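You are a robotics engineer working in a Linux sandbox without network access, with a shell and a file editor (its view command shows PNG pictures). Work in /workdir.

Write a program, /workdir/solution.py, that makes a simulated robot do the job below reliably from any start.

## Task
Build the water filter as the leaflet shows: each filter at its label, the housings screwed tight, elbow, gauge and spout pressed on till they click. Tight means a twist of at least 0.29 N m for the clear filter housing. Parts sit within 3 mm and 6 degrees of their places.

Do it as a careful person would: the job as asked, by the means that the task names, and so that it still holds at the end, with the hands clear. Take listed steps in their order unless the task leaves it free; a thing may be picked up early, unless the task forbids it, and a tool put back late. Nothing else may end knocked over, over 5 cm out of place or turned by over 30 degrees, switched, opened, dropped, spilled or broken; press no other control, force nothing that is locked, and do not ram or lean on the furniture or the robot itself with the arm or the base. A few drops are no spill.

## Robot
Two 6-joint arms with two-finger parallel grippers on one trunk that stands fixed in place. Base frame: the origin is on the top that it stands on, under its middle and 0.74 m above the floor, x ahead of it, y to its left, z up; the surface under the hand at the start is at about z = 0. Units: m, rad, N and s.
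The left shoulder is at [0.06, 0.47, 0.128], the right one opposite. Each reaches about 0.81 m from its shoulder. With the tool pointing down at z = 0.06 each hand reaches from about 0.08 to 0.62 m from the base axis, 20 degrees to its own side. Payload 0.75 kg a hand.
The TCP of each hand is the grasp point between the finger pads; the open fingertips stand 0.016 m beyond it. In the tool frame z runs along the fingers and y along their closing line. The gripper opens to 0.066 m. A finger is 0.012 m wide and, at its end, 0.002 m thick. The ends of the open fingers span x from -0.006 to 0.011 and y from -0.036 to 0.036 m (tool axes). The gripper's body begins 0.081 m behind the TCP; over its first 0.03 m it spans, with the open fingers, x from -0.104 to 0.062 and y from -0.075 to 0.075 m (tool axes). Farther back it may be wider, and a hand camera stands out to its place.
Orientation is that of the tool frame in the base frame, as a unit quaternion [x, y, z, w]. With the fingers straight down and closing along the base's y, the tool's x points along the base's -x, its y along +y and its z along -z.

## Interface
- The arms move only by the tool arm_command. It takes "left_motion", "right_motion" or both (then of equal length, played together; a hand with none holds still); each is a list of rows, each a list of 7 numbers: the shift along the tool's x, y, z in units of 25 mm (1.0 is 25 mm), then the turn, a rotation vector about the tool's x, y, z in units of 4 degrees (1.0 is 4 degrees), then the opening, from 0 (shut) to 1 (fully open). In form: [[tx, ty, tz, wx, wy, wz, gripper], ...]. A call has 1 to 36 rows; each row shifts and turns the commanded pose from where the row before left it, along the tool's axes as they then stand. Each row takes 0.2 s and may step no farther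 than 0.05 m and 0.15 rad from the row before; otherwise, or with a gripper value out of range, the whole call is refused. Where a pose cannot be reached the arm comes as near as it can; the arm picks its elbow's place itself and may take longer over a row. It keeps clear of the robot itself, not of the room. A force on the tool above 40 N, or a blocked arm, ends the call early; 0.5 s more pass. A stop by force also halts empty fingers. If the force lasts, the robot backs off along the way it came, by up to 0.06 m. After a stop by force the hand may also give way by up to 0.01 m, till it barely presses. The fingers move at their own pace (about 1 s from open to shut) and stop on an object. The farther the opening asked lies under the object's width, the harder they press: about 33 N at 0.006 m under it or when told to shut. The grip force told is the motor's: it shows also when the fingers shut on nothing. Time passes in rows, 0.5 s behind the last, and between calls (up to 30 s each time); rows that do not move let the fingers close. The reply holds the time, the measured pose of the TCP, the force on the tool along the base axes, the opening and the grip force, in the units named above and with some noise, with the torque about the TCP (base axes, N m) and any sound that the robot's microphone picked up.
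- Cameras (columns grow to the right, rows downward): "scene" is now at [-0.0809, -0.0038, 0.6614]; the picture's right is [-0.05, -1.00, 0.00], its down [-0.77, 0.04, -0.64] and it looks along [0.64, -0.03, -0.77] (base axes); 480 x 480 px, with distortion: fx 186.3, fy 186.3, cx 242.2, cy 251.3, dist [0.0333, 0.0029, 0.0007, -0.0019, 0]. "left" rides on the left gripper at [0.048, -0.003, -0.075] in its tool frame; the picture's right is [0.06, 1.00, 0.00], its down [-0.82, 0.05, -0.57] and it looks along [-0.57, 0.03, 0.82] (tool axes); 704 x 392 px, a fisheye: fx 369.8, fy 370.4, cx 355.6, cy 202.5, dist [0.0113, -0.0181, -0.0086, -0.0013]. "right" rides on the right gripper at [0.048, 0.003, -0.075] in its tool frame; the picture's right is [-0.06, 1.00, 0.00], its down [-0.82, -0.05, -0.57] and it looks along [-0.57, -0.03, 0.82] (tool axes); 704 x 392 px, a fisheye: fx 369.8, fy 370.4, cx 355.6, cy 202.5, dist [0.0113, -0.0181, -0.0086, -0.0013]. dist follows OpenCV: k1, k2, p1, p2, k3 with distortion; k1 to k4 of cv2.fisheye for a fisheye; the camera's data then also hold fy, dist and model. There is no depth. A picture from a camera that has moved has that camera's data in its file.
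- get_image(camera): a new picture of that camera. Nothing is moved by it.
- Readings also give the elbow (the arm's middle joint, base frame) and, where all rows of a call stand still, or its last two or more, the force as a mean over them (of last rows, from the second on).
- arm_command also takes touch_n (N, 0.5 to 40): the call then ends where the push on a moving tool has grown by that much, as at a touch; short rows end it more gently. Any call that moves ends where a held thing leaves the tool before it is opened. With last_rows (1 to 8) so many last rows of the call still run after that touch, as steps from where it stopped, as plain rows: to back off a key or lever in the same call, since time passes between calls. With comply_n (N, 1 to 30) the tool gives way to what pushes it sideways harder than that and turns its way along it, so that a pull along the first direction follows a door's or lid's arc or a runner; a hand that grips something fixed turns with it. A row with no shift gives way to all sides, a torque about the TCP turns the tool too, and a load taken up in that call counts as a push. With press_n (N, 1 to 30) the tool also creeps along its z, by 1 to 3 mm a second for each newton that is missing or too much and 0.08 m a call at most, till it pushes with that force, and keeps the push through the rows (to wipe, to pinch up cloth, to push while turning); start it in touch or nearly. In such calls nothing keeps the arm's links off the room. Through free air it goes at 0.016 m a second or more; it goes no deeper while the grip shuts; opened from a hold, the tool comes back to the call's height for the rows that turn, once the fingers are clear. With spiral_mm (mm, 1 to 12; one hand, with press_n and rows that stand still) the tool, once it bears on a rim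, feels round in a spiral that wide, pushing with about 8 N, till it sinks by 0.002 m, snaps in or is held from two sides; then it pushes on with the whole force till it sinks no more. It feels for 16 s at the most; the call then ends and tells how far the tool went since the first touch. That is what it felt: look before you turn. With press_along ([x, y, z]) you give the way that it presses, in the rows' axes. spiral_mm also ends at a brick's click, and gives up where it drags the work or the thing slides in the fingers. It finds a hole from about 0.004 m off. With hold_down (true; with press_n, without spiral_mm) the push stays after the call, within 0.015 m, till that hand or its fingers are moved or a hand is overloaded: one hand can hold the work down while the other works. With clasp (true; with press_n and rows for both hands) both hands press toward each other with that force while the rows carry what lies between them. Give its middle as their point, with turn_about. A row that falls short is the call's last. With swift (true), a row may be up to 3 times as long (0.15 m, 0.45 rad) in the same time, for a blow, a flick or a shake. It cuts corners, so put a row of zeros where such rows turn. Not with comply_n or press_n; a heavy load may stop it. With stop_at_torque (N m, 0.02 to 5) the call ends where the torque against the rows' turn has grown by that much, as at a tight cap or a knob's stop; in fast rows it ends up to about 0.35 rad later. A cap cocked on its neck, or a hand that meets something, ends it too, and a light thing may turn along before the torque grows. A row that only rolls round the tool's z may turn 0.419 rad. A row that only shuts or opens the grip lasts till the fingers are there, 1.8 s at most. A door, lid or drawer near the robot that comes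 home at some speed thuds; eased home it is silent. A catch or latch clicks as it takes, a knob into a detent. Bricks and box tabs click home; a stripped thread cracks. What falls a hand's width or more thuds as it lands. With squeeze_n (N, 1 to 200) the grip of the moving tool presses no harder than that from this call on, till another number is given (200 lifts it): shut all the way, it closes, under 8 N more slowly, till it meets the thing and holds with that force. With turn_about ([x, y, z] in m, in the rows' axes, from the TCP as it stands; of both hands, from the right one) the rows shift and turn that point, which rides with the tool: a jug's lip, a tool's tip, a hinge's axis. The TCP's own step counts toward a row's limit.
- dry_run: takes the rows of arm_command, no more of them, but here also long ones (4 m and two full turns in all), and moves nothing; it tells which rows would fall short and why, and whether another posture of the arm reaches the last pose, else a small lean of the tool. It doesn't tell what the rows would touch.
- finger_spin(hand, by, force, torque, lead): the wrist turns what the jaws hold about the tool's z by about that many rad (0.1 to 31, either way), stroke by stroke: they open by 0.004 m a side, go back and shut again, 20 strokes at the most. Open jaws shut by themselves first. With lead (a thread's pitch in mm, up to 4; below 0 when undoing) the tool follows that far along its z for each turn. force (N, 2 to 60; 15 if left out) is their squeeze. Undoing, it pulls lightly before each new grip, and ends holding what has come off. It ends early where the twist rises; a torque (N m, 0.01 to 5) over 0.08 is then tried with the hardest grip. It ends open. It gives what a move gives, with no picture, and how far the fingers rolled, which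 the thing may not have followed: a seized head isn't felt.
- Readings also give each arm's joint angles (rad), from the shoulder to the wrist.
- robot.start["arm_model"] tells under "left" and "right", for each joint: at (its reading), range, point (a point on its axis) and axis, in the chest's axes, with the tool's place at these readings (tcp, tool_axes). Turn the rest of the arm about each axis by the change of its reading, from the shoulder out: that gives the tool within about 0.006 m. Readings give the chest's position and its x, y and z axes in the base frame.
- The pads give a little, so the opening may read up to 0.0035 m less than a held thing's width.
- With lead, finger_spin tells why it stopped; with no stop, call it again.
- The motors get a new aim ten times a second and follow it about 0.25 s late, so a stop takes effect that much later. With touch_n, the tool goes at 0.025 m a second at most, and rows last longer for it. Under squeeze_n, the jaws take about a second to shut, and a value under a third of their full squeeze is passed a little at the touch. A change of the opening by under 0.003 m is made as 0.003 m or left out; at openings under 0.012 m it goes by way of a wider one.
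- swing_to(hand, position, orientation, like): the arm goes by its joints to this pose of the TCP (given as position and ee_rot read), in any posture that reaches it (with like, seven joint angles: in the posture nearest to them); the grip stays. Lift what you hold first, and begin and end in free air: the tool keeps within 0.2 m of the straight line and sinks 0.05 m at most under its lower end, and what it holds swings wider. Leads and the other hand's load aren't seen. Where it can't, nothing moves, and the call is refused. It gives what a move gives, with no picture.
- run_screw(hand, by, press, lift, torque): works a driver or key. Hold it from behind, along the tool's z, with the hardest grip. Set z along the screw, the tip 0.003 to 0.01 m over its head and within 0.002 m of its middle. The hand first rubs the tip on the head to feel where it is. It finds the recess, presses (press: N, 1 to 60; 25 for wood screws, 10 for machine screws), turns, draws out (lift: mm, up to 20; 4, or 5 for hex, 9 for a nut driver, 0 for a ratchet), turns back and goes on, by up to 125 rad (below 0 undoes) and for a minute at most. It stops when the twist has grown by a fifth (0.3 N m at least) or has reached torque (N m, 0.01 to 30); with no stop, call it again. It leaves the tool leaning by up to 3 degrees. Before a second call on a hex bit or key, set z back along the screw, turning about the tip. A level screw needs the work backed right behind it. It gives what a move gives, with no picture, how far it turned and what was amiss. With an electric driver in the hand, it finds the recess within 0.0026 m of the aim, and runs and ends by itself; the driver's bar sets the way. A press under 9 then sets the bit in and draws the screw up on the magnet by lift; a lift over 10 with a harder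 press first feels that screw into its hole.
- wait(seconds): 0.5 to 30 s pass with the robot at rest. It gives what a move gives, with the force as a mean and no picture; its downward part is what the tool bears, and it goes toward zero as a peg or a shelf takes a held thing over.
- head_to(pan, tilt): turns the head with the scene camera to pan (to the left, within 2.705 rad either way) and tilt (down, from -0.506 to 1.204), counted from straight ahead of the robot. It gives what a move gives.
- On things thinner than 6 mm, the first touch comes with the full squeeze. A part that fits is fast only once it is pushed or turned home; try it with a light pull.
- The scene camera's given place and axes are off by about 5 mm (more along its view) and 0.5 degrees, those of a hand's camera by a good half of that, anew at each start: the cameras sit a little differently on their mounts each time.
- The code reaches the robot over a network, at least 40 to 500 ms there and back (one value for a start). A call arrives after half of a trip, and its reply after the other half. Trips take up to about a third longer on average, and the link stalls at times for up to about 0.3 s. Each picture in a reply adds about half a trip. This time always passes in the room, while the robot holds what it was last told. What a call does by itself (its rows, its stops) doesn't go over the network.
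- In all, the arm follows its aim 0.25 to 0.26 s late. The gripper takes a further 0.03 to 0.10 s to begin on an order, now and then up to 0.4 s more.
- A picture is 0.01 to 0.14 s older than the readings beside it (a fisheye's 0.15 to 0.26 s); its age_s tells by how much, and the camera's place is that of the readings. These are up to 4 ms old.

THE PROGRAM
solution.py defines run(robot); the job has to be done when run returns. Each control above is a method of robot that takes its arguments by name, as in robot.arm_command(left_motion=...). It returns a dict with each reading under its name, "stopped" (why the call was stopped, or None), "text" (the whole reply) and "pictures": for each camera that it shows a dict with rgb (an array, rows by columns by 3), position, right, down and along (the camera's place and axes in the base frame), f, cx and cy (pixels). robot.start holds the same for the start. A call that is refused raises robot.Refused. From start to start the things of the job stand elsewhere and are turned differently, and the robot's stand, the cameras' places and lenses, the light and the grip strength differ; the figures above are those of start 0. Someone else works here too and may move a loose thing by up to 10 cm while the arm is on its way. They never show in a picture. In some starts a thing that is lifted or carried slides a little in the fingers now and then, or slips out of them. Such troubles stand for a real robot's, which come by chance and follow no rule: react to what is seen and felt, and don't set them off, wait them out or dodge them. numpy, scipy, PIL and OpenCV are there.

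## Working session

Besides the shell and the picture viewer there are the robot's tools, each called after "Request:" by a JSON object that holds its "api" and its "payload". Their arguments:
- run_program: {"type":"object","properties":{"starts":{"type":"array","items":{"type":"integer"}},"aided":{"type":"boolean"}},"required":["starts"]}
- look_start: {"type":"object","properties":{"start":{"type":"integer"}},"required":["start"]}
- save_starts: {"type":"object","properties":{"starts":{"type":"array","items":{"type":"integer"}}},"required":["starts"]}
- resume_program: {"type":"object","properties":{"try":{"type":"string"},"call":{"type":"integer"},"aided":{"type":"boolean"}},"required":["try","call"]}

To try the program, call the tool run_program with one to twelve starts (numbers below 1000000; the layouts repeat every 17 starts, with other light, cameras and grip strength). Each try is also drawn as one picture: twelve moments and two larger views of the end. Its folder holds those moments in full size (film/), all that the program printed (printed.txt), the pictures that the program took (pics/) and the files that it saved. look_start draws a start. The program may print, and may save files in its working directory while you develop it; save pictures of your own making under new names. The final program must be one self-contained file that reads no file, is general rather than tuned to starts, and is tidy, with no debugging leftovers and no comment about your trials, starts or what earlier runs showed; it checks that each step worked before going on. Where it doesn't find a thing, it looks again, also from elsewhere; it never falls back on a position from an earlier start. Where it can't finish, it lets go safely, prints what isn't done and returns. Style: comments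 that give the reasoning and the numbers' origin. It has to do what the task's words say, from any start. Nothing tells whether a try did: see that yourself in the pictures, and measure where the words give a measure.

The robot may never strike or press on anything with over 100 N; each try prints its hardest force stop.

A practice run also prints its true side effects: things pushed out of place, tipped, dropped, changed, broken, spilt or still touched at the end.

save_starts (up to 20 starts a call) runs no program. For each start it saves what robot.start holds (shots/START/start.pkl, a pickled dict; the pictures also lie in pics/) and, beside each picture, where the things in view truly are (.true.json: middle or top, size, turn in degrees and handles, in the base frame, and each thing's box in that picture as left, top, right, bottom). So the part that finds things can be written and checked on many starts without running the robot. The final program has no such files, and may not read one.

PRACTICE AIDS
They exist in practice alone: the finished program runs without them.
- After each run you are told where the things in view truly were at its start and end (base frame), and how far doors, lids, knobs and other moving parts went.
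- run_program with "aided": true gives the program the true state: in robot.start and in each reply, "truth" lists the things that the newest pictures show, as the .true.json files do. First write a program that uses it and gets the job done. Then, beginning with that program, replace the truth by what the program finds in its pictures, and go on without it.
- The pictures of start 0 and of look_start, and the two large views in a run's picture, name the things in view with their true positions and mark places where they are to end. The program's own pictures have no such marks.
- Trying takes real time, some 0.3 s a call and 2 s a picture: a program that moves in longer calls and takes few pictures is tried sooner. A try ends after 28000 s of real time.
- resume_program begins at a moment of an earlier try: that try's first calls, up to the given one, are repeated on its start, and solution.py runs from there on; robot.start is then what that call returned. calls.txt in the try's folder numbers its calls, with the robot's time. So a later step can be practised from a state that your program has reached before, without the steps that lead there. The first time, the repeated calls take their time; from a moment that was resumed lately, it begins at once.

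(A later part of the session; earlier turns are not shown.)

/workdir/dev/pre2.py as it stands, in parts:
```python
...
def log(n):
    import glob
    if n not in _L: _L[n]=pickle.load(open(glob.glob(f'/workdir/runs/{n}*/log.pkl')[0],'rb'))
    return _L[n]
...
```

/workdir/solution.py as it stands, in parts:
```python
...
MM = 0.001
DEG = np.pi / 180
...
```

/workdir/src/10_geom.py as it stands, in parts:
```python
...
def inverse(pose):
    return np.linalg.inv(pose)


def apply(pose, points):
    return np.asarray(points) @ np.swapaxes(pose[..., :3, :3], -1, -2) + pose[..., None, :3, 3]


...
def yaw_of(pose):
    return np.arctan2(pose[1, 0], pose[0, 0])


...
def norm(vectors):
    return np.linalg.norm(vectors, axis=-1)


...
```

```bash
cd /workdir && cat dev/pre2.py dev/c1.py dev/devlib.py dev/out.sh dev/mkexp.sh dev/cals.py; cat dev/explib.py
```

```text
import sys,pickle,time,json
for f in('10_geom','20_shapes','25_vision','30_arm'): exec(open(f'/workdir/src/{f}.py').read())
exec(open('/workdir/dev/cals.py').read())
from PIL import Image
np.set_printoptions(precision=2, suppress=True, linewidth=200)
class R_: pass
def arms(st):
    r=R_();r.start=pickle.load(open(f'/workdir/shots/{st}/start.pkl','rb'));A={}
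    for h in('left','right'):
        A[h]=Arm(Link(r),h)
        if (st,h) in CALS: A[h].errors=np.array(CALS[st,h]);A[h].errors[8]-=0.002
    return A
def view(A,l):
    h=l[1];p=l[2]['pictures'][h]
    if h=='scene': return View(p,camera_pose(p))
    a=A[h];q=a.unchain(camera_pose(p)@inverse(a.mount));T=a.tool_at(q);g=l[3].get(h+'_finger_gap',0.066) if len(l)>3 and isinstance(l[3],dict) else 0.066
    v=View(p,T@a.eye(),[apply(T,finger(s,g)) for s in(1,-1)]);v.tool=T;v.q=q;v.rgb=p['rgb'];return v
def draw(v,things,others=(),k=3,box=None,size=None):
    pts=[]
    for t in things:
        e=visible_edges(t,v,others)
        if len(e)==0: continue
        P,N,sc,off,ok=find_edges(e,t.pose,v,3);pts.append(np.c_[v.project(P),ok&(abs(off)<1.2)])
    pts=np.vstack(pts) if pts else np.array([[352,196,0]])
    if box is None:
        p0=pts if len(things)==1 else v.project(apply(things[0].pose,things[0].kind.edges[:,:3]))
        c=(p0[:,:2].min(0)+p0[:,:2].max(0))/2;r=max(np.ptp(p0[:,:2],axis=0).max()/2+12,30);box=(c[0]-r,c[1]-r,c[0]+r,c[1]+r);k=(size or 330)/(2*r)
    im=cv2.warpAffine(np.uint8(np.clip((v.colour-12)*(0.75+0.25*v.clear[...,None])+[0,0,30]*(1-v.clear[...,None]),0,255)),np.array([[k,0,-k*box[0]],[0,k,-k*box[1]]]),(int(round(k*(box[2]-box[0]))),int(round(k*(box[3]-box[1])))),flags=cv2.INTER_CUBIC)
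    for u in pts: cv2.circle(im,(int((u[0]-box[0])*k*16),int((u[1]-box[1])*k*16)),20,(0,255,0) if u[2] else (255,0,0),-1,cv2.LINE_AA,4)
    return np.ascontiguousarray(im[::-1,::-1] if v.fisheye else im)
def sheet(ims,cols,out='/tmp/a.png'):
    while len(ims)%cols: ims.append(ims[0]*0)
    Image.fromarray(np.vstack([np.hstack(ims[i:i+cols]) for i in range(0,len(ims),cols)])).save(out)
_L={}
def log(n):
    import glob
    if n not in _L: _L[n]=pickle.load(open(glob.glob(f'/workdir/runs/{n}*/log.pkl')[0],'rb'))
    return _L[n]
KINDS={'base':BASE,'ring':RING,'sediment':FILTER,'carbon':FILTER,'resin':FILTER,'housing':HOUSING,'elbow':ELBOW,'gauge':GAUGE,'spout':SPOUT,'leaflet':LEAFLET,'tray':LEFT_TRAY}
def truth_thing(t):
    n=[k for k in KINDS if k in t['name']]
    if not n: return None
    n=n[0];K=KINDS[n];R=turn('z',t['yaw']*DEG);h=t['size'][2]
    off={'base':(0,0.012),'elbow':(0.008,0),'spout':(0,0.032)}.get(n,(0,0))
    if n=='spout': R=R@turn('x',t['tilt']*DEG)
    if n in('leaflet','tray'): R=R@turn('z',np.pi/2)
    if n=='tray' and t['size'][0]<0.21: K=RIGHT_TRAY
    T=Thing(n,K,shift(*t['centre'])@R@shift(*off,-h/2));T.tilt=t['tilt'];return T
def truths(l): return [t for t in map(truth_thing,l[2]['truth']) if t]
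exec(open('/workdir/dev/pre2.py').read())
A=arms(11);ims=[]
for run,i,n in(('009',0,'ring'),('011',3,'sediment'),('011',7,'sediment'),('011',8,'sediment'),('012',1,'housing'),('012',3,'housing'),('012',7,'housing'),('014',1,'elbow'),('014',8,'elbow'),('014',19,'elbow'),('014',20,'gauge'),('014',27,'gauge'),('015',11,'spout'),('015',15,'spout'),('016',4,'spout'),('009',3,'ring')):
    l=log(run)[i];v=view(A,l);T=truths(l);c=[t for t in T if t.name==n];t=min(c,key=lambda t:norm(v.project(t.place)-[352,120]));p0=t.pose
    t0=time.time();m,C,(vp,)=fit({t:spread(3,2,1.5,3)},[v],T);v.pose=vp
    print(run,i,n,'%.2f'%m,(t.place-p0[:3,3])*1000,to_vector(inverse(p0)@t.pose)[3:]/DEG,'%.3fs'%(time.time()-t0))
    ims.append(draw(v,[t],T))
sheet(ims,4)
import pickle, time as _time
np.set_printoptions(precision=4, suppress=True, linewidth=200)
_OUT=[None]; _PICS=[]; _N=[0]; _LAST={}; _CALLS=[]
def LOG(*a):
    if _OUT[0] is None: _OUT[0]=open('out.txt','w')
    print('[%d %.0fs]'%(_N[0],_LAST.get('time',0)),*a,file=_OUT[0],flush=True)
_STD=('time','left_','right_','chest','head pan','left joints allow','right joints allow','taken','stops so far')
def DEVCALL(name,args,reply):
    _N[0]+=1
    _LAST.update({k:v for k,v in reply.items() if k!='pictures'})
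    extra=[l for l in reply['text'].split('\n') if l and not l.startswith(_STD)]
    if extra or reply['stopped']: LOG('  >>',name,{k:v for k,v in args.items() if 'motion' not in k},extra,reply['stopped'] if not extra else '')
    if name=='get_image': _PICS.append((str(_N[0]),args['camera'],reply,dict(_LAST)))
def DEVSAVE():
    pickle.dump(_PICS,open('log.pkl','wb'))
#!/bin/bash
cat $1/out.txt | sed -e 's/ slack.*//; s/\[0.057, 0.057, 0.122\]//; s/clear filter //; s/\[0.4, 0.11, 0.068\]//; s/  */ /g' | cut -c1-${2:-330} | awk '/settle/{last=$0;next}{if(last)print last;last="";print}'
CALS={(11, 'left'): [-0.00571, -0.00609, 0.00017, 0.03756, 0.01771, 0.00674, 0.00197, -0.00356, 0.00099, 0.00824, 0.00604, -0.00067, -0.00639, -0.00012, 0.00325, -0.00381, 0.00119, 0.00052], (11, 'right'): [0.02481, -0.00015, -0.00069, -0.07624, -0.0252, -0.01161, -0.00253, 0.00217, 0.00136, -0.00823, -0.00029, 0.00198, -0.0062, 0.00306, 0.00282, -3e-05, -0.00088, -0.00071], (15, 'left'): [-0.01927, -0.00302, -0.00252, 0.08061, 0.04323, 0.00229, 0.00805, -0.00524, 0.00091, 0.00546, 0.00585, -0.00175, -0.00385, -0.00129, 0.0002, -0.00317, 0.00487, 0.00085], (15, 'right'): [-0.00131, 0.00453, -0.00049, 0.00475, 0.02766, 0.00992, 0.00794, 0.00029, 0.00376, -4e-05, -0.00073, -0.00016, -0.0004, 0.00378, 0.00269, 0.00098, 0.00817, 0.00126], (6, 'left'): [0.0102, -0.0055, -0.0036, -0.03628, -0.01902, -0.01537, -0.00485, 0.00241, -0.0012, -0.00178, 0.00246, 0.00113, 0.00231, -0.00079, -0.00359, 0.00118, 0.00308, -2e-05], (6, 'right'): [0.00098, 0.01427, -0.00218, -0.00646, -0.04185, -0.00071, -0.01082, 0.00088, 0.00112, 0.00189, -0.01021, 0.00012, -0.00041, -0.00125, -7e-05, -0.00479, -0.00551, -0.00073]}
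class X:
    def __init__(s,robot,st):
        s.link=Link(robot)
        if 'arm_model' not in s.link.state or 'left' not in s.link.state['pictures']:
            s.link.state.update(START0)
        s.L=Arm(s.link,'left');s.R=Arm(s.link,'right')
        for a in(s.L,s.R): a.errors=np.array(CALS[st,a.side]); a.errors[8]-=0.002; a.gap=OPEN if a.reading('gripper_force')<2 else 0
        s.known={}
    def snap(s,c): return s.link.call('get_image',camera=c)
    def find(s,name,near=None):
        ts=[t for t in s.link.state['truth'] if name in t['name']]
        if near is not None: ts.sort(key=lambda t:norm(np.array(t['centre'])[:2]-near[:2]))
        return ts[0]
    def tell(s,name,near,msg=''):
        t=s.find(name,near);LOG(msg,t['name'],t['centre'],t['size'],'yaw',t['yaw'],'tilt',t['tilt'],t['foot_top_z'])
    def base(s):
        t=s.find('filter base');return shift(*t['centre'][:2],0.034)@turn('z',t['yaw']*DEG)
    def joint(s,a,T):
        q0=a.q;q1=a.joints_for(T);n=1
        while True:
            path=np.linspace(q0,q1,n+1);P=a.tool_at(path);st=np.array([to_vector(m) for m in inverse(P[:-1])@P[1:]])
            if norm(st[:,:3]).max()<0.03 and norm(st[:,3:]).max()<0.11:break
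            n+=1
        a.follow(path[1:])
    def up(s,a,z):
        T=a.tool;T[2,3]=z;a.line(T)
    def st(s,a,msg=''):
        LOG(msg,a.side,'tcp',np.round(a.tool[:3,3]*1000,1),'F',a.reading('wrist_force'),'M',a.reading('moment'),'gap',a.reading('finger_gap'),a.reading('gripper_force'),'slack',np.round(a.slack*1000,1))
    def watch(s,a,p,dist=0.2,az=None,el=35):
        if az is None: az=np.arctan2(*(np.array(p)-a.shoulder)[1::-1])
        R=turn('z',az)@turn('y',np.pi-(90-el-20)*DEG)
        c=np.array(p)-dist*np.array([np.cos(az)*np.cos(el*DEG),np.sin(az)*np.cos(el*DEG),-np.sin(el*DEG)])
        s.joint(a,shift(*(c-R[:3,:3]@a.eye()[:3,3]))@R)
def grip(p,az,tilt=0,pad=(0.0,0,0.012)):
    return shift(*p)@turn('z',az)@turn('y',np.pi-tilt*DEG)@shift(*-np.array(pad))
def bearing(a,p): return np.arctan2(p[1]-a.shoulder[1],p[0]-a.shoulder[0])
KJ=np.array([43,265,227,78,37,10.4])
def jac6(a):
    q=a.q;T=a.chain(q)[2];P=a.chain(q+1e-5*np.eye(6))[2]
    return np.array([np.r_[p[:3,3]-T[:3,3],Rotation.from_matrix(p[:3,:3]@T[:3,:3].T).as_rotvec()] for p in P]).T/1e-5
def tau(a): return jac6(a).T@np.r_[a.reading('wrist_force'),a.reading('moment')]cat: dev/mkexp.sh: No such file or directory
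```

View /workdir/start0/pics/000_scene.png

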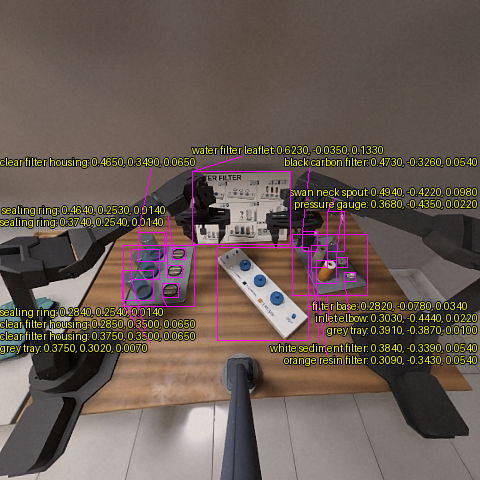

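```bash
cd /workdir && cat mkexp.sh summ.py; cat dev/e3.py dev/e4.py dev/e5.py dev/e6.py dev/e7.py dev/e8.py dev/e9.py; cat dev/a5.py; ls runs; ls runs/011*
```

```text
#!/bin/bash
# mkexp.sh expfile start
cd /workdir
python3 - $2 > /tmp/start0.py <<'P'
import pickle,sys
d=pickle.load(open(f'shots/{sys.argv[1]}/start.pkl','rb'))
print('START0=',repr({'arm_model':d['arm_model'],'chest position':d['chest position'],'pictures':{h:{k:[float(x) for x in d['pictures'][h][k]] for k in('position','right','down','along')} for h in('left','right')}}))
print('ST=',sys.argv[1])
P
cat src/10_geom.py dev/devlib.py src/30_arm.py dev/cals.py /tmp/start0.py dev/explib.py $1 > solution.py
cat >> solution.py <<'P'
def run(robot):
    try: main(X(robot,ST))
    finally: DEVSAVE()
P
import json,glob,pickle
for s in range(17):
    th={}
    L=[]
    for c in ['scene','left','right']:
        for t in json.load(open(f'shots/{s}/pics/000_{c}.true.json'))['things']:
            k=(t['name'],tuple(t['centre']))
            if k not in th: th[k]=t
    d=pickle.load(open(f'shots/{s}/start.pkl','rb'))
    print('== start',s,d['left_position'],d['right_position'],d['head pan, tilt'], d['chest position'])
    for t in th.values():
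        print('  ',t['name'],t['centre'],t['size'],t['yaw'],t['tilt'],t['foot_top_z'],{k:v for k,v in t.items() if k not in('name','centre','size','yaw','tilt','foot_top_z','box')} or '')
def main(x):
    L,R=x.L,x.R;x.snap('scene');B=x.base()
    x.joint(L,grip([0.25,0.25,0.25],-1))
    S=apply(B,[[0.09,0.012,0]])[0];R.gap=0.0505
    G=grip(S+[0,0,0.004],bearing(R,S),0,pad=(0.0025,0,0.0145))
    x.joint(R,shift(z=0.05)@G);R.line(shift(z=0.026)@G,0.01,rest=3);R.settle(shift(z=0.021)@G,across=0.001,height=0.002)
    R.line(shift(z=-0.002)@G,0.004,rest=3);x.st(R,'pushed');x.snap('right');x.tell('ring',S,'pushed')
    R.line(shift(z=0.05)@G,0.01)
    for i,n in enumerate(('white','black','orange')):
        S=apply(B,[[-0.09+0.09*i,0.012,0]])[0]
        x.snap('scene');p=np.array(x.find(n)['centre'])
        x.watch(L,S+[0,0,0.02],0.24,el=20)
        T=grip(p+[0,0,0.028],0,0,(0.0025,0,0.012));R.gap=0.06
        x.up(R,0.2);x.joint(R,shift(z=0.12)@T);R.line(shift(z=0.045)@T,rest=4);x.snap('right')
        R.line(T,0.008,rest=4);R.settle(T,across=0.001,height=0.002);x.st(R,'at filter')
        R.jaws(0);x.st(R,'closed');x.snap('right');x.tell(n,p)
        R.line(shift(z=0.13)@T,rest=3);x.snap('right');x.tell(n,p,'lifted')
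        t=x.find(n,p);hold=inverse(R.tool)@shift(*t['centre']);LOG('hold',hold[:3,3])
        G=grip(S+[0,0,0.016+0.05],bearing(R,S),0,pad=hold[:3,3])
        LOG(R.joints_for(shift(z=0.06)@G))
        if np.isnan(R.joints_for(shift(z=0.04)@G)).any():
            R.line(T,0.01,rest=3);R.jaws(0.06);R.line(shift(z=0.1)@T)
            T=grip(p+[0,0,0.025],0,30,(0.0025,0,0.012));R.line(T@shift(z=-0.05),rest=3);R.line(T,0.008,rest=4);R.settle(T,across=0.001,height=0.002)
            R.jaws(0);x.st(R,'closed');x.snap('right');x.tell(n,p)
            R.line(shift(z=0.13)@T,rest=3);x.snap('right');x.tell(n,p,'lifted')
            t=x.find(n,p);hold=inverse(R.tool)@shift(*t['centre']);LOG('hold',hold[:3,3])
            G=grip(S+[0,0,0.016+0.05],bearing(R,S),30,pad=hold[:3,3])
        x.joint(R,shift(z=0.045)@G);R.line(shift(z=0.024)@G,0.01,rest=5);R.settle(shift(z=0.020)@G);x.snap('left');x.snap('right');x.tell(n,S,'above');LOG('expect',(R.tool@hold)[:3,3])
        for z in(0.012,0.006,0.0,-0.006,-0.015):
            R.line(shift(z=z)@G,0.003,rest=3);x.st(R,z);x.snap('left');x.tell(n,S,z)
        R.jaws(0.06);R.line(G@shift(z=-0.04));x.snap('left');x.tell(n,S,'released');LOG('socket',S)
        x.joint(R,grip([0.25,-0.2,0.25],1))
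def main(x):
    L,R=x.L,x.R;x.up(L,0.2);x.joint(L,grip([0.25,0.3,0.26],-0.5));x.snap('scene');B=x.base()
    hs=sorted([t['centre'] for t in x.link.state['truth'] if 'housing' in t['name']]);LOG(hs)
    n='housing'
    for i,tilt in enumerate((0,25)):
        S=apply(B,[[-0.09+0.09*i,0.012,0]])[0]
        p=np.array([[0.287,0.404,0.065],[0.377,0.404,0.065]][i])
        x.watch(R,S+[0,0,0.03],0.24,az=0.75,el=30)
        T=grip(p+[0,0,0.036],0,tilt,(0.0025,0,0.012));L.gap=OPEN
        x.up(L,0.22);x.joint(L,shift(z=0.12)@T);L.line(shift(z=0.045)@T,rest=4);x.snap('left')
        L.line(T,0.008,rest=4);L.settle(T,across=0.001,height=0.002);x.st(L,'at')
        L.jaws(0);x.st(L,'closed');x.snap('left');x.tell(n,p)
        L.line(shift(z=0.17)@T,rest=3);x.snap('left');x.tell(n,p,'lifted')
        t=x.find(n,p);hold=inverse(L.tool)@shift(*t['centre']);LOG('hold',hold[:3,3])
        G=grip(S+[0,0,0.004+0.061],bearing(L,S),tilt,pad=hold[:3,3])
        x.joint(L,shift(z=0.14)@G);L.line(shift(z=0.124)@G,0.01,rest=5);L.settle(shift(z=0.118)@G);x.snap('left');x.snap('right');x.tell(n,S,'above');LOG('expect',(L.tool@hold)[:3,3])
        for z in(0.105,0.05,0.018,0.012,0.006,0.0):
            L.line(shift(z=z)@G,0.005,rest=3);x.st(L,z);x.snap('right');x.tell(n,S,z)
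        x.snap('left')
        L.jaws(OPEN);x.snap('right');x.tell(n,S,'released');LOG('socket',S)
        top=np.array(x.find(n,S)['centre'])+[0,0,0.04]
        G=grip(top,bearing(L,S),0,(0.001,0,0.012));L.line(G,0.005,rest=3);L.settle(G,height=0.002)
        for k in range(8):
            r=x.link.call('finger_spin',hand='left',by=2.0,force=30,lead=3,torque=0.35);x.st(L,'spun');x.snap('right');x.tell(n,S);x.tell('base',S);LOG(L.q)
            if 'twist' in r['text'] or 'tight' in r['text']: break
        L.slack*=0;L.jaws(OPEN);x.up(L,0.22)
def main(x):
    L,R=x.L,x.R;x.snap('scene');B=x.base()
    n='housing'
    def brief(msg):
        x.snap('right');t=x.find(n,S);b=x.find('base')
        LOG(msg,'roll %.3f'%L.q[5],'tcp',np.round(L.tool[:3,3]*1000,1),'F',L.reading('wrist_force'),'M',L.reading('moment'),'H',t['yaw'],t['foot_top_z'][0],'B',b['centre'][:2],b['yaw'])
    for i in (1,0):
        S=apply(B,[[-0.09+0.09*i,0.012,0]])[0]
        top=S+[0,0,0.004+0.10]
        G=grip(top,bearing(L,S)+(0 if i else 2.5),0,(0.0,0,0.012));x.joint(L,shift(z=0.05)@G);L.line(G,0.008,rest=3);L.settle(G,height=0.002)
        if i:
            r=x.link.call('finger_spin',hand='left',by=8.0,force=30,lead=3,torque=0.35);brief('spun')
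            r=x.link.call('finger_spin',hand='left',by=8.0,force=30,lead=3,torque=0.35);brief('spun')
            L.slack*=0;x.joint(L,G);L.settle(G,height=0.002)
            L.jaws(0);brief('shut')
            for k in range(10):
                L.send([[0,0,0,0,0,0.5,0]]+[[0]*7]*3);brief(k)
        else:
            L.jaws(0);brief('shut')
            for k in range(22):
                s=L.send([[0,0,0.005,0,0,1.25,0]]*3+[[0]*7]*3);brief(k)
        L.slack*=0;L.jaws(OPEN);brief('open');x.up(L,0.22)
def pick(x,a,n,p,T,gap=0.05):
    a.gap=gap
    x.up(a,0.21);x.joint(a,shift(z=0.2-T[2,3])@T);a.line(shift(z=0.045)@T,rest=4);x.snap(a.side)
    a.line(T,0.008,rest=4);a.settle(T,across=0.001,height=0.002)
    a.jaws(0);x.st(a,'closed');x.snap(a.side);x.tell(n,p)
    a.line(shift(z=0.2-T[2,3])@T,rest=3);x.snap(a.side);x.tell(n,p,'lifted')
def main(x):
    L,R=x.L,x.R;x.snap('scene');B=x.base()
    S=apply(B,[[-0.09,0.012,0]])[0]
    G=grip(S+[0,0,0.104],bearing(L,S),0,(0.0,0,0.012));x.joint(L,shift(z=0.05)@G);L.line(G,0.008,rest=3);L.settle(G,height=0.002);L.jaws(0)
    for j,d in enumerate((0.04,0.015,0.015,0.02,0.025,0.03)):
        o=[]
        for s in(1,-2,1):
            q0=L.q;t0=tau(L);P=L.chain(np.array([q0,q0+np.eye(6)[j]*d*s]))[2]
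            L.send([[*to_vector(inverse(P[0])@P[1])/np.repeat([0.025,4*DEG],3),0]]+[[0]*7]*4)
            o.append(-(tau(L)-t0)[j]/(d*s-(L.q-q0)[j]));LOG(j,s,np.round((L.q-q0)*1000,1),np.round(tau(L)-t0,2))
        LOG('K',j,np.round(o,1))
    L.jaws(OPEN);x.up(L,0.23);x.joint(L,grip([0.2,0.25,0.22],-1))
    for n,p,xy,h in(('elbow',[0.272,-0.365,0.004],(-0.17,0.03),0.028),('gauge',[0.337,-0.358,0.004],(-0.17,-0.02),0.028)):
        p=np.array(p);az=np.pi/2 if n=='elbow' else 0
        T=grip(p+[0,0,h],az,0,(0.0025,0,0.011));pick(x,R,n,p,T,0.058)
        p=np.array([0.15,-0.04,0.0]);T=grip(p+[0,0,h],az+29*DEG,0,(0.0025,0,0.011))
        x.joint(R,shift(z=0.16)@T);R.line(shift(z=0.015)@T,rest=2);R.line(shift(z=-0.002)@T,0.004,rest=3);x.st(R,'down');R.jaws(0.058);x.up(R,0.09);x.snap('right');x.tell(n,p,'relay');x.up(R,0.2)
        t=x.find(n);yaw=t['yaw']*DEG;p=np.r_[t['centre'][:2],0]+(0.008*np.array([np.cos(yaw),np.sin(yaw),0]) if n=='elbow' else 0)
        x.joint(R,grip([0.2,-0.25,0.22],1))
        az=yaw if n=='elbow' else yaw-np.pi/2
        T=grip(p+[0,0,h],az-(np.pi if n=='elbow' else 0),0,(0.0025,0,0.011));pick(x,L,n,p,T,0.058)
        t=x.find(n);yaw=t['yaw']*DEG;p=np.r_[t['centre'][:2],t['foot_top_z'][0]]+(0.008*np.array([np.cos(yaw),np.sin(yaw),0]) if n=='elbow' else 0)
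        hold=inverse(L.tool)@shift(*p)@turn('z',yaw);LOG('hold',hold[:3,3])
        G=B@shift(*xy,0)@(turn('z',0.3) if n=='elbow' else np.eye(4))@inverse(hold);S=(G@hold)[:3,3];LOG(L.joints_for(G))
        x.joint(L,shift(z=0.13)@G);x.watch(R,S+[0,0,0.02],0.17,az=1.1,el=30)
        L.line(shift(z=0.022)@G,0.015,rest=4);L.settle(shift(z=0.018)@G,hold[:3,3]);x.snap('left');x.snap('right');x.tell(n,S,'above');LOG('expect',(L.tool@hold)[:3,3])
        L.line(shift(z=0.006)@G,0.003,rest=3);x.st(L,'on');x.snap('right');x.tell(n,S)
        for F in(2,5,8,11,14,18,22,26):
            T=G.copy();T[2,3]=L.tool[2,3];q=L.joints_for(T)
            L.play([q+[0,0.01,0.002,0,0,0]+L.jacobian(q,S).T@[0,0,-F]/KJ],rest=3);x.st(L,F);x.snap('right');x.tell(n,S)
        L.play([L.q]);L.jaws(0.058);x.up(L,0.13);x.snap('left');x.tell(n,S,'released');x.up(L,0.22);x.up(R,0.22);x.joint(R,grip([0.2,-0.25,0.22],1))
KJ=np.array([65,215,410,52,75,9.])
def push(x,a,G,S,n,Fs):
    for F in Fs:
        T=G.copy();T[2,3]=a.tool[2,3];q=a.joints_for(T)
        a.play([q+[0,0.01,0.002,0,0,0]+a.jacobian(q,S).T@[0,0,-F]/KJ],rest=3);x.st(a,F)
        if 'snap' in x.link.state['text']: break
    a.play([a.q]);x.snap(a.side);x.tell(n,S)
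def main(x):
    L,R=x.L,x.R;x.snap('scene');B=x.base()
    S=apply(B,[[-0.17,-0.02,0.037]])[0];L.gap=0
    G=grip(S,yaw_of(B),20,(0.0025,0,0.0145));x.joint(L,shift(z=0.13)@G);L.line(shift(z=0.008)@G,0.015,rest=3);L.settle(shift(z=0.006)@G,across=0.001,height=0.002);L.line(G,0.003,rest=2)
    push(x,L,G,S,'gauge',(3,6,9,12,14,16,18,20,22,24,26))
    x.up(L,0.13);L.jaws(OPEN);x.snap('left');x.tell('gauge',S);x.up(L,0.25)
    # side pictures of the gripper
    T=grip([0.2,0.0,0.27],bearing(L,[0.2,0]),0,(0,0,0));x.joint(L,T)
    x.watch(R,[0.2,0,0.35],0.26,az=1.3,el=0)
    for az,g in((0,OPEN),(0,0),(90,0.03),(-90,0.03),(45,OPEN)):
        L.gap=g;x.joint(L,grip([0.2,0.0,0.27],1.3-np.pi+az*DEG,0,(0,0,0)));x.link.call('wait',seconds=1);x.snap('right')
    L.gap=OPEN;x.joint(L,grip([0.2,0.2,0.27],-1));x.joint(R,grip([0.25,-0.3,0.25],0.5))
    p=np.array([0.476-0.0325-0.006,-0.3635,0.004]);n='spout'
    for az,el in((-0.7,15),(0.2,15),(1.2,15),(1.57,10),(1.0,50),(0,50)):
        x.watch(R,p+[0.02,0,0.1],0.24,az=az,el=el);x.link.call('wait',seconds=1);x.snap('right')
    x.tell(n,p)
    x.watch(R,p+[0.02,0,0.1],0.24,az=1.0,el=30)
    for az in(1.0,1.57):
        x.watch(R,p+[0.0,0,0.03],0.15,az=az,el=25);x.link.call('wait',seconds=1);x.snap('right')
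KJ=np.array([65,215,410,52,75,9.])
def push(x,a,G,S,n,Fs):
    for F in Fs:
        T=G.copy();T[2,3]=a.tool[2,3];q=a.joints_for(T)
        a.play([q+[0,0.01,0.002,0,0,0]+a.jacobian(q,S).T@[0,0,-F]/KJ],rest=3);x.st(a,F)
        if 'snap' in x.link.state['text']: break
    a.play([a.q]);x.snap(a.side);x.tell(n,S)
def main(x):
    L,R=x.L,x.R;x.snap('scene');B=x.base();n='spout'
    p=np.array([0.438,-0.3635,0.005]);S=apply(B,[[0.17,0.012,0]])[0];pad=(0.0025,0,0.010)
    T=grip(p+[0.005,0,0.062],np.pi/2,60,pad);R.gap=0.04
    x.joint(R,T@shift(z=-0.05));R.line(T,0.008,rest=3);R.settle(T,across=0.001,height=0.002);x.snap('right')
    R.jaws(0);x.st(R,'closed');x.snap('right');x.tell(n,p)
    R.line(shift(z=0.02)@T,0.005);R.line(shift(z=0.17)@T,rest=3);x.snap('right');x.tell(n,p,'lifted');x.st(R)
    G=grip(S+[0,0,0.062],100*DEG,60,pad);hold=inverse(G)@shift(*S)
    x.joint(R,shift(z=0.13)@G);R.line(shift(z=0.022)@G,0.015,rest=4);R.settle(shift(z=0.018)@G,hold[:3,3]);x.snap('right');x.tell(n,S,'above');LOG(S)
    R.line(shift(z=0.004)@G,0.003,rest=3);x.st(R,'on');x.snap('right');x.tell(n,S)
    R.send([[0]*7]*5,press_n=5,spiral_mm=5,press_along=[float(v) for v in -R.tool[2,:3]]);x.st(R,'spiral');x.snap('right');x.tell(n,S);R.slack*=0
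    R.jaws(OPEN);R.line(R.tool@shift(z=-0.05),rest=3);x.st(R);x.snap('right');x.tell(n,S,'released')
    G=grip(S+[0,0,0.075],135*DEG,60,pad)
    x.joint(R,G@shift(z=-0.05));R.line(G,0.008,rest=3);R.settle(G,across=0.001,height=0.002);R.jaws(0);x.st(R,'closed');x.snap('right');x.tell(n,S)
    R.follow(R.joints_for(np.array([grip(S+[0,0,0.075],a*DEG,60,pad) for a in range(130,69,-5)])),rest=3);x.st(R,'turned');x.snap('right');x.tell(n,S)
    G=grip(S+[0,0,0.075],70*DEG,60,pad)
    push(x,R,G,S,n,(3,6,9,12,14,16,18,20,20,20,20,20,22,24))
    R.follow(R.joints_for(np.array([shift(*S)@turn('z',a*DEG)@shift(*-S)@R.tool for a in range(3,22,3)])),rest=3);x.st(R,'turned');x.snap('right');x.tell(n,S)
    push(x,R,R.tool,S,n,(-8,-14))
    R.jaws(OPEN);R.line(R.tool@shift(z=-0.05),rest=3);x.snap('right');x.tell(n,S,'released')
KJ=np.array([65,215,410,52,75,9.])
U=np.repeat([0.025,4*DEG],3)
def main(x):
    rng=np.random.default_rng(0);D=[]
    for a,o,sg in((x.L,x.R,1),(x.R,x.L,-1)):
        x.up(o,0.29);x.joint(o,grip([0.3,-sg*0.47,0.28],0));x.up(a,0.25)
        for k in range(3):
            r=(0.36,0.46,0.53)[k];az=-sg*1.1
            T=grip(a.shoulder*[1,1,0]+[r*np.cos(az),r*np.sin(az),0.12],az,0)
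            x.joint(a,shift(z=0.05)@T);a.line(T,rest=3)
            c=a.q.copy();seq=[]
            def go(dq,rest=0):
                nonlocal c
                P=a.chain(np.array([c,c+dq]))[2];c=c+dq
                a.send([[*to_vector(inverse(P[0])@P[1])/U,1]]+[[0]*6+[1]]*rest);seq.append((c.copy(),a.q,tau(a),x.link.state['time']))
            for i in range(8): go(np.zeros(6))
            for s in [1]*8+[-1]*16+[1]*16: go(s*np.array([1.5,4,-2.5,1.5,2,2])/1000)
            D.append((a.side,r,seq))
        x.up(a,0.2);x.joint(a,grip([0.3,sg*0.2,0.28],0))
    pickle.dump(D,open('d.pkl','wb'))
import sys;sys.path.insert(0,'.')
exec(open('../src/10_geom.py').read());exec(open('../src/30_arm.py').read())
import pickle
np.set_printoptions(precision=4, suppress=True, linewidth=200)
data=pickle.load(open('cal.pkl','rb'));out={}
class R: pass
for (st,h),D in data.items():
    r=R();r.start=pickle.load(open(f'../shots/{st}/start.pkl','rb'));a=Arm(Link(r),h)
    def T(p,R_): X=np.eye(4);X[:3,:3]=R_;X[:3,3]=p;return X
    D=[d for d in D if d['name']!='ret']
    Q=np.array([a.unchain(T(d['pc'],d['Rc'])@inverse(a.mount)) for d in D]);TT=np.array([T(d['pt'],d['Rt']) for d in D])
    print(np.abs(Q-np.array([d["q"] for d in D])*a.sign).max(0),np.abs(Q-np.array([d["q"] for d in D])*a.sign).mean(0),np.mean([a.chain(d["q"]*a.sign)[2][:3,3]-d["pm"] for d in D],0)*1000)
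    pr=np.array([20,15,15,50,40,15,8,8,3,7,7,7,4,4,4,6,6,3])/1000
    def resid(x):
        C=a.tool_at(Q,x)@a.eye(x);P=shift(z=0.2)
        return np.array([to_vector(m) for m in inverse(C@P)@TT@P])*1000
    s=least_squares(lambda y:np.r_[(resid(y*pr)/[.3,.3,.4,2,2,1]).ravel(),y],np.zeros(18),loss='soft_l1')
    out[st,h]=[round(float(v),5) for v in s.x*pr];print(st,h,resid(s.x*pr).std(0),np.round(s.x*pr*1000,1))
open('cals.py','w').write('CALS='+repr(out)+'\n')
for (st,h),D in data.items():
    r=R();r.start=pickle.load(open(f'../shots/{st}/start.pkl','rb'));a=Arm(Link(r),h)
    def tool(d):
        X=a.chain(d['q']*a.sign)[2];X[:3,3]=d['pm'];return X
    V=np.array([to_vector(inverse(a.mount)@inverse(tool(d))@T(d['pc'],d['Rc'])) for d in D])*1000
    print(V.mean(0),V.std(0),to_vector(a.mount))
002_start13
003_start13
004_start13
005_start11
005_start15
005_start6
006_start11
007_start11
008_start11
009_start11
010_start11
011_start11
012_start11
013_start11
014_start11
015_start11
016_start11
017_start11
017_start15
017_start6
calls.txt
film
film.png
log.pkl
out.txt
pics
printed.txt
solution.py
```

```bash
cd /workdir && ls shots/0 shots/0/pics; python3 -c "
import json,pickle
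t=json.load(open('shots/0/pics/000_scene.true.json'))
for x in (t if isinstance(t,list) else t.get('things',t)): print(x)
s=pickle.load(open('shots/0/start.pkl','rb'))
print(s.keys()); print(s['arm_model']['left']); print({k:(v if k!='rgb' else v.shape) for k,v in s['pictures']['left'].items()}); print(s['text'])
"
```

```text
shots/0:
pics
start.pkl

shots/0/pics:
000_left.json
000_left.png
000_left.true.json
000_right.json
000_right.png
000_right.true.json
000_scene.json
000_scene.png
000_scene.true.json
{'name': 'filter base', 'centre': [0.282, -0.078, 0.034], 'size': [0.4, 0.11, 0.068], 'yaw': -145.0, 'tilt': 0, 'foot_top_z': [0.0, 0.068], 'box': [217, 247, 308, 340]}
{'name': 'sealing ring', 'centre': [0.284, 0.254, 0.014], 'size': [0.057, 0.057, 0.004], 'yaw': -90.0, 'tilt': 0, 'foot_top_z': [0.012, 0.016], 'box': [162, 283, 178, 297]}
{'name': 'white sediment filter', 'centre': [0.384, -0.339, 0.054], 'size': [0.038, 0.038, 0.1], 'yaw': -82.0, 'tilt': 0, 'foot_top_z': [0.004, 0.104], 'box': [311, 245, 327, 267]}
{'name': 'sealing ring', 'centre': [0.374, 0.254, 0.014], 'size': [0.057, 0.057, 0.004], 'yaw': -90.0, 'tilt': 0, 'foot_top_z': [0.012, 0.016], 'box': [167, 265, 182, 277]}
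{'name': 'black carbon filter', 'centre': [0.473, -0.326, 0.054], 'size': [0.038, 0.038, 0.1], 'yaw': -82.0, 'tilt': 0, 'foot_top_z': [0.004, 0.104], 'box': [302, 231, 317, 251]}
{'name': 'sealing ring', 'centre': [0.464, 0.253, 0.014], 'size': [0.057, 0.057, 0.004], 'yaw': -90.0, 'tilt': 0, 'foot_top_z': [0.012, 0.016], 'box': [172, 248, 185, 259]}
{'name': 'orange resin filter', 'centre': [0.309, -0.343, 0.054], 'size': [0.038, 0.038, 0.1], 'yaw': -122.0, 'tilt': 0, 'foot_top_z': [0.004, 0.104], 'box': [316, 260, 336, 283]}
{'name': 'clear filter housing', 'centre': [0.285, 0.35, 0.065], 'size': [0.057, 0.057, 0.122], 'yaw': -90.0, 'tilt': 0, 'foot_top_z': [0.004, 0.126], 'box': [122, 270, 153, 300]}
{'name': 'clear filter housing', 'centre': [0.375, 0.35, 0.065], 'size': [0.057, 0.057, 0.122], 'yaw': -90.0, 'tilt': 0, 'foot_top_z': [0.004, 0.126], 'box': [131, 249, 159, 279]}
{'name': 'clear filter housing', 'centre': [0.465, 0.349, 0.065], 'size': [0.057, 0.057, 0.122], 'yaw': -90.0, 'tilt': 0, 'foot_top_z': [0.004, 0.126], 'box': [138, 232, 164, 261]}
{'name': 'inlet elbow', 'centre': [0.303, -0.444, 0.022], 'size': [0.038, 0.022, 0.036], 'yaw': -82.0, 'tilt': 0, 'foot_top_z': [0.004, 0.04], 'box': [344, 272, 355, 281]}
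{'name': 'pressure gauge', 'centre': [0.368, -0.435, 0.022], 'size': [0.04, 0.04, 0.036], 'yaw': -82.0, 'tilt': 0, 'foot_top_z': [0.004, 0.04], 'box': [336, 257, 347, 267]}
{'name': 'swan neck spout', 'centre': [0.494, -0.422, 0.098], 'size': [0.022, 0.087, 0.191], 'yaw': 98.0, 'tilt': 3, 'foot_top_z': [0.0, 0.195], 'box': [327, 211, 344, 251]}
{'name': 'grey tray', 'centre': [0.375, 0.302, 0.007], 'size': [0.22, 0.28, 0.013], 'yaw': -90.0, 'tilt': 0, 'foot_top_z': [0.0, 0.013], 'box': [123, 245, 194, 306]}
{'name': 'grey tray', 'centre': [0.391, -0.387, 0.01], 'size': [0.2, 0.28, 0.02], 'yaw': -82.0, 'tilt': 0, 'foot_top_z': [0.0, 0.02], 'box': [292, 234, 367, 295]}
{'name': 'water filter leaflet', 'centre': [0.623, -0.035, 0.133], 'size': [0.42, 0.193, 0.265], 'yaw': -90.0, 'tilt': 0, 'foot_top_z': [0.0, 0.265], 'box': [192, 171, 290, 244]}
dict_keys(['stopped', 'text', 'time', 'left_position', 'left_ee_rot', 'left_wrist_force', 'left_moment', 'left_finger_gap', 'left_gripper_force', 'left_joint angles', 'left_elbow', 'right_position', 'right_ee_rot', 'right_wrist_force', 'right_moment', 'right_finger_gap', 'right_gripper_force', 'right_joint angles', 'right_elbow', 'chest position', 'chest axes', 'head pan, tilt', 'pictures', 'arm_model'])
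{'at': [0.93759, 0.44698, 0.0, 0.94283, -0.0007, 1.76924, 0.93061], 'range': [[-3.05433, 3.05433], [-1.81514, 1.22173], [0.0, 0.0], [0.03491, 3.10669], [-3.05433, 3.05433], [-1.8326, 2.19911], [-3.05433, 3.05433]], 'point': [[0.06, 0.47, -0.048], [0.06, 0.47, 0.0], [0.06, 0.47, 0.0], [0.1685, 0.3222, 0.2448], [0.2849, 0.1636, 0.2808], [0.3431, 0.0843, 0.2988], [0.3421, 0.0858, 0.1941]], 'axis': [[0.0, 0.0, -1.0], [0.8061, 0.5918, 0.0], [0.0, 0.0, 0.0], [0.8061, 0.5918, 0.0], [-0.5821, 0.7929, -0.18], [0.806, 0.5919, 0.0007], [0.0097, -0.0145, 0.9998]], 'slides': [False, False, False, False, False, False, False], 'tcp': [0.3413, 0.0872, 0.0991], 'tool_axes': [[-0.9999, 0.0059, 0.009], [0.0061, 0.9999, 0.0144], [-0.0089, 0.0145, -0.9999]]}
{'position': array([0.2939, 0.0833, 0.3036]), 'right': array([-0.0537,  0.9984,  0.0146]), 'down': array([0.8229, 0.0359, 0.5672]), 'along': array([ 0.5657,  0.0425, -0.8235]), 'f': 369.8, 'cx': 355.6, 'cy': 202.5, 'fy': 370.4, 'dist': array([ 0.0113, -0.0181, -0.0086, -0.0013]), 'model': 'fisheye', 'age_s': 0.252, 'rgb': (392, 704, 3)}
time: 0.0
left_position: [0.3414, 0.0872, 0.2272]
left_ee_rot: [0.003, 1.0, 0.007, -0.004]
left_wrist_force: [-0.3, 0.1, 0.3]
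left_moment: [0.0, -0.02, 0.01]
left_finger_gap: 0.066
left_gripper_force: 0.1
left_joint angles: [0.937, 0.447, 0.0, 0.942, 0.0, 1.77, 0.93]
left_elbow: [0.169, 0.3219, 0.3729]
right_position: [0.3117, -0.1653, 0.2284]
right_ee_rot: [-0.003, 1.0, -0.005, -0.004]
right_wrist_force: [-0.3, -0.2, 0.3]
right_moment: [0.0, 0.01, 0.01]
right_finger_gap: 0.066
right_gripper_force: 0.1
right_joint angles: [0.88, 0.131, 0.0, 1.405, 0.0, 1.62, 0.874]
right_elbow: [0.123, -0.3938, 0.418]
chest position: [-0.0001, -0.0001, 0.128]
chest axes: [[1.0, 0.0, 0.0], [0.0, 1.0, 0.0], [0.0, 0.0, 1.0]]
head pan, tilt: [-0.047, 0.873]
```

```bash
cd /workdir && which gcc g++ cc clang tcc; python3 -c "import numba" ; python3 -V; cat > dev/layouts.py <<'E'
def layout(s):
    th={}
    for c in ['scene','left','right']:
        for t in json.load(open(f'/workdir/shots/{s%17}/pics/000_{c}.true.json'))['things']:
            th.setdefault((t['name'],tuple(t['centre'])),t)
    return [t for t in map(truth_thing,th.values()) if t]
E
python3 - <<'E'
exec(open('/workdir/dev/pre2.py').read());exec(open('/workdir/dev/layouts.py').read())
for s in range(17):
    T=layout(s);b=[t for t in T if t.name=='base'][0]
    P=apply(b.pose,np.c_[np.array(SOCKETS+NIPPLES)*MM,np.zeros(6)])[:,:2]
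    print(s,len(T),'yaw %4d'%(yaw_of(b.pose)/DEG),' '.join('(%3d,%4d|%2d %2d)'%(p[0]*1000,p[1]*1000,norm(p-[.06,.47])*100,norm(p-[.06,-.47])*100) for p in P))
for s in (0,1,2,3,4,5):
    T=layout(s)
    for tr in [t for t in T if t.name=='tray']:
        print(s,' '.join('%s(%d,%d)'%(t.name[:3],*(inverse(tr.pose)@t.pose)[:2,3]*1000) for t in T if norm((t.place-tr.place)[:2])<0.14 and t is not tr))
E
```

```text
Python 3.13.15
0 16 yaw -145 (362, -36|58 52) (288, -87|60 44) (215,-139|62 36) (438,  -5|60 59) (409,  35|55 61) (149,-185|66 29)
1 16 yaw  -69 (321, 105|44 63) (354,  21|53 57) (386, -62|62 52) (310, 186|37 70) (263, 168|36 67) (415,-137|70 48)
2 16 yaw  -13 (210, -22|51 47) (297, -42|56 48) (385, -62|62 52) (136,  13|46 48) (124, -35|50 43) (463, -80|68 56)
3 16 yaw  -91 (320,  53|49 58) (318, -36|56 50) (317,-126|64 42) (339, 133|43 66) (289, 134|40 64) (316,-206|72 36)
4 16 yaw -141 (362,  69|50 61) (292,  12|51 53) (222, -43|53 45) (435, 105|52 68) (404, 144|47 70) (160, -94|57 38)
5 16 yaw  -44 (215,  82|41 57) (280,  19|50 53) (345, -42|58 51) (170, 150|33 63) (135, 114|36 58) (402, -98|66 50)
6 16 yaw -134 (382,  67|51 62) (319,   2|53 53) (257, -62|56 45) (450, 112|52 70) (414, 147|47 71) (201,-119|60 37)
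7 16 yaw   11 (204, -71|56 42) (292, -54|57 47) (381, -37|60 53) (122, -68|54 40) (131,-118|59 35) (459, -21|63 60)
8 16 yaw   34 (199,  65|42 55) (274, 115|41 62) (348, 166|41 69) (123,  35|43 50) (151,  -5|48 47) (415, 211|43 76)
9 16 yaw   73 (226, -66|56 43) (252,  19|48 52) (278, 105|42 61) (185,-137|62 35) (233,-152|64 36) (302, 182|37 69)
10 16 yaw  133 (376, -62|61 51) (315,   3|53 53) (253,  69|44 57) (417,-132|70 49) (454, -98|69 54) (199, 128|36 61)
11 16 yaw  -60 (238, 100|41 59) (282,  21|50 53) (326, -56|59 49) (215, 179|32 66) (172, 154|33 63) (364,-126|67 45)
12 16 yaw  157 (366, -38|59 52) (283,  -3|52 51) (200,  32|45 52) (432, -86|66 53) (452, -40|64 58) (126,  63|41 53)
13 16 yaw  -90 (356, 112|46 65) (356,  23|53 57) (356, -67|61 50) (374, 193|41 73) (323, 193|38 71) (356,-147|68 43)
14 16 yaw  -92 (364, 114|46 65) (360,  24|53 57) (357, -65|61 50) (384, 193|42 73) (334, 195|38 72) (355,-145|68 43)
15 16 yaw    2 (213, -19|51 47) (303, -16|54 51) (393, -12|58 56) (133,  -3|47 47) (134, -53|52 42) (473, -10|63 61)
16 16 yaw  -28 (213,  70|42 56) (292,  28|49 55) (372, -13|57 55) (150, 124|35 60) (127,  80|39 55) (442, -51|64 56)
0 rin(-91,-47) rin(-1,-47) rin(89,-48) hou(-90,47) hou(0,47) hou(90,46)
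0 sed(0,48) car(89,48) res(-75,54) elb(-95,-52) gau(-29,-44) spo(60,-48)
1 rin(-90,-47) rin(0,-47) rin(90,-47) hou(-90,48) hou(0,48) hou(90,48)
1 sed(0,48) car(89,47) res(-60,78) elb(-95,-50) gau(-30,-44) spo(60,-50)
2 rin(-89,-47) rin(0,-48) rin(89,-48) hou(-89,48) hou(0,48) hou(90,47)
2 sed(-20,67) car(90,47) res(-100,66) elb(-94,-51) gau(-29,-45) spo(60,-50)
3 sed(27,-4) car(89,48) res(-56,61) elb(-95,-52) gau(-30,-45) spo(60,-50)
3 rin(-90,-48) rin(0,-48) rin(89,-47) hou(-89,47) hou(0,48) hou(90,48)
4 rin(-90,-47) rin(0,-48) rin(89,-47) hou(-89,48) hou(0,48) hou(90,48)
4 sed(21,12) car(90,47) res(-99,18) elb(-95,-51) gau(-30,-44) spo(60,-49)
5 rin(-90,-46) rin(0,-47) rin(89,-47) hou(-90,49) hou(0,48) hou(89,48)
5 sed(-15,69) car(89,47) res(-63,13) elb(-95,-51) gau(-30,-44) spo(60,-49)which: no gcc in (/usr/local/sbin:/usr/local/bin:/usr/sbin:/usr/bin:/sbin:/bin)
which: no g++ in (/usr/local/sbin:/usr/local/bin:/usr/sbin:/usr/bin:/sbin:/bin)
which: no cc in (/usr/local/sbin:/usr/local/bin:/usr/sbin:/usr/bin:/sbin:/bin)
which: no clang in (/usr/local/sbin:/usr/local/bin:/usr/sbin:/usr/bin:/sbin:/bin)
which: no tcc in (/usr/local/sbin:/usr/local/bin:/usr/sbin:/usr/bin:/sbin:/bin)
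Traceback (most recent call last):
  File "<string>", line 1, in <module>
    import numba
ModuleNotFoundError: No module named 'numba'
```

```bash
cd /workdir && df -h . | tail -1; du -sh runs; ls runs/005_start11/pics | wc -l; ls runs/005_start11/pics | head -6; head -5 runs/011_start11/calls.txt | cut -c1-200; grep -h "closed" runs/0{09,10,11,12,14,16}*/out.txt | sed 's/tcp.*gap/gap/; s/slack.*//' ; grep -h ">>" runs/0*/out.txt | cut -c1-260 | sed 's/^\[[0-9 s]*\]//' | awk '{k=$0; gsub(/[0-9.-]+/,"",k); if(!(k in s)){s[k]=1;print}}' | head -30; python3 - <<'E'
exec(open('/workdir/dev/pre2.py').read())
l=log('011')[0];import glob
f=sorted(glob.glob('runs/011_start11/pics/*.png'));print(len(f),len(log('011')),f[:3],l[0],l[1])
for g in f:
    im=np.array(Image.open(g))
    if im.shape==l[2]['pictures'][l[1]]['rgb'].shape and (im==l[2]['pictures'][l[1]]['rgb']).all(): print('same',g)
print(l[2].keys())
E
```

```text
/dev/vda        252G  2.1G   80G   3% /
704M	runs
172
000_left.json
000_left.png
000_right.json
000_right.png
000_scene.json
000_scene.png
1 3.6 s arm_command
2 4.9 s arm_command
3 8.5 s arm_command
4 11.0 s arm_command
5 11.1 s get_image
[7 15s] closed left gap 0.0045 32.7 
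[28 40s] closed left gap 0.0045 32.5 
[48 66s] closed left gap 0.0046 33.6 
[16 175s] closed right gap 0.0369 32.8 
[25 191s] closed right gap 0.0367 32.9 
[61 235s] closed right gap 0.0372 32.6 
[99 280s] closed right gap 0.0374 33.1 
[10 284s] closed left gap 0.0539 32.2 
[70 498s] closed left gap 0.0539 33.6 
[34 896s] closed right gap 0.0165 33.1 
[57 935s] closed left gap 0.0165 32.7 
[100 988s] closed right gap 0.0376 33.3 
[118 1019s] closed left gap 0.0385 32.8 
[6 1168s] closed right gap 0.0079 32.3 
[31 1216s] closed right gap 0.0079 32.8 
   >> finger_spin {'hand': 'left', 'by': 2.0, 'force': 30, 'lead': 3, 'torque': 0.35} ['fingers rolled: 2.007', 'strokes: 2'] 
   >> finger_spin {'hand': 'left', 'by': 8.0, 'force': 30, 'lead': 3, 'torque': 0.35} ['fingers rolled: 2.95', 'strokes: 4', 'stopped: the twist at the wrist rose to the torque asked for'] 
   >> arm_command {} ['left hand out of reach, approached as far as the arm can: row 2 (row 2: joint 6 at its end (1 is at the shoulder); short by 0.002 m and 0.087 rad)'] 
   >> arm_command {} ['stops so far: 1, the hardest at 40 N', 'stopped in row 13 (right hand): the force on the tool passed its limit at 40 N (the readings are from after the stop); the commanded pose is now the measured one'] 
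   >> arm_command {} ['stops so far: 1, the hardest at 40 N'] 
   >> arm_command {} ['heard: snap', 'stops so far: 1, the hardest at 40 N'] 
   >> arm_command {} ['stops so far: 2, the hardest at 41 N', 'stopped in row 4 (left hand): the force on the tool passed its limit at 41 N (the readings are from after the stop); the commanded pose is now the measured one'] 
   >> arm_command {} ['heard: snap'] 
   >> arm_command {'press_n': 5, 'spiral_mm': 5, 'press_along': [0.8670263779161678, 0.007471879610665433, 0.49820621334208026]} ['the right tool went since the first touch: [0.0009, 0.0042, -0.0015]'] 
40 40 ['runs/011_start11/pics/145_scene.png', 'runs/011_start11/pics/152_right.png', 'runs/011_start11/pics/154_scene.png'] 1 scene
same runs/011_start11/pics/145_scene.png
dict_keys(['stopped', 'text', 'taken', 'truth', 'pictures'])
```

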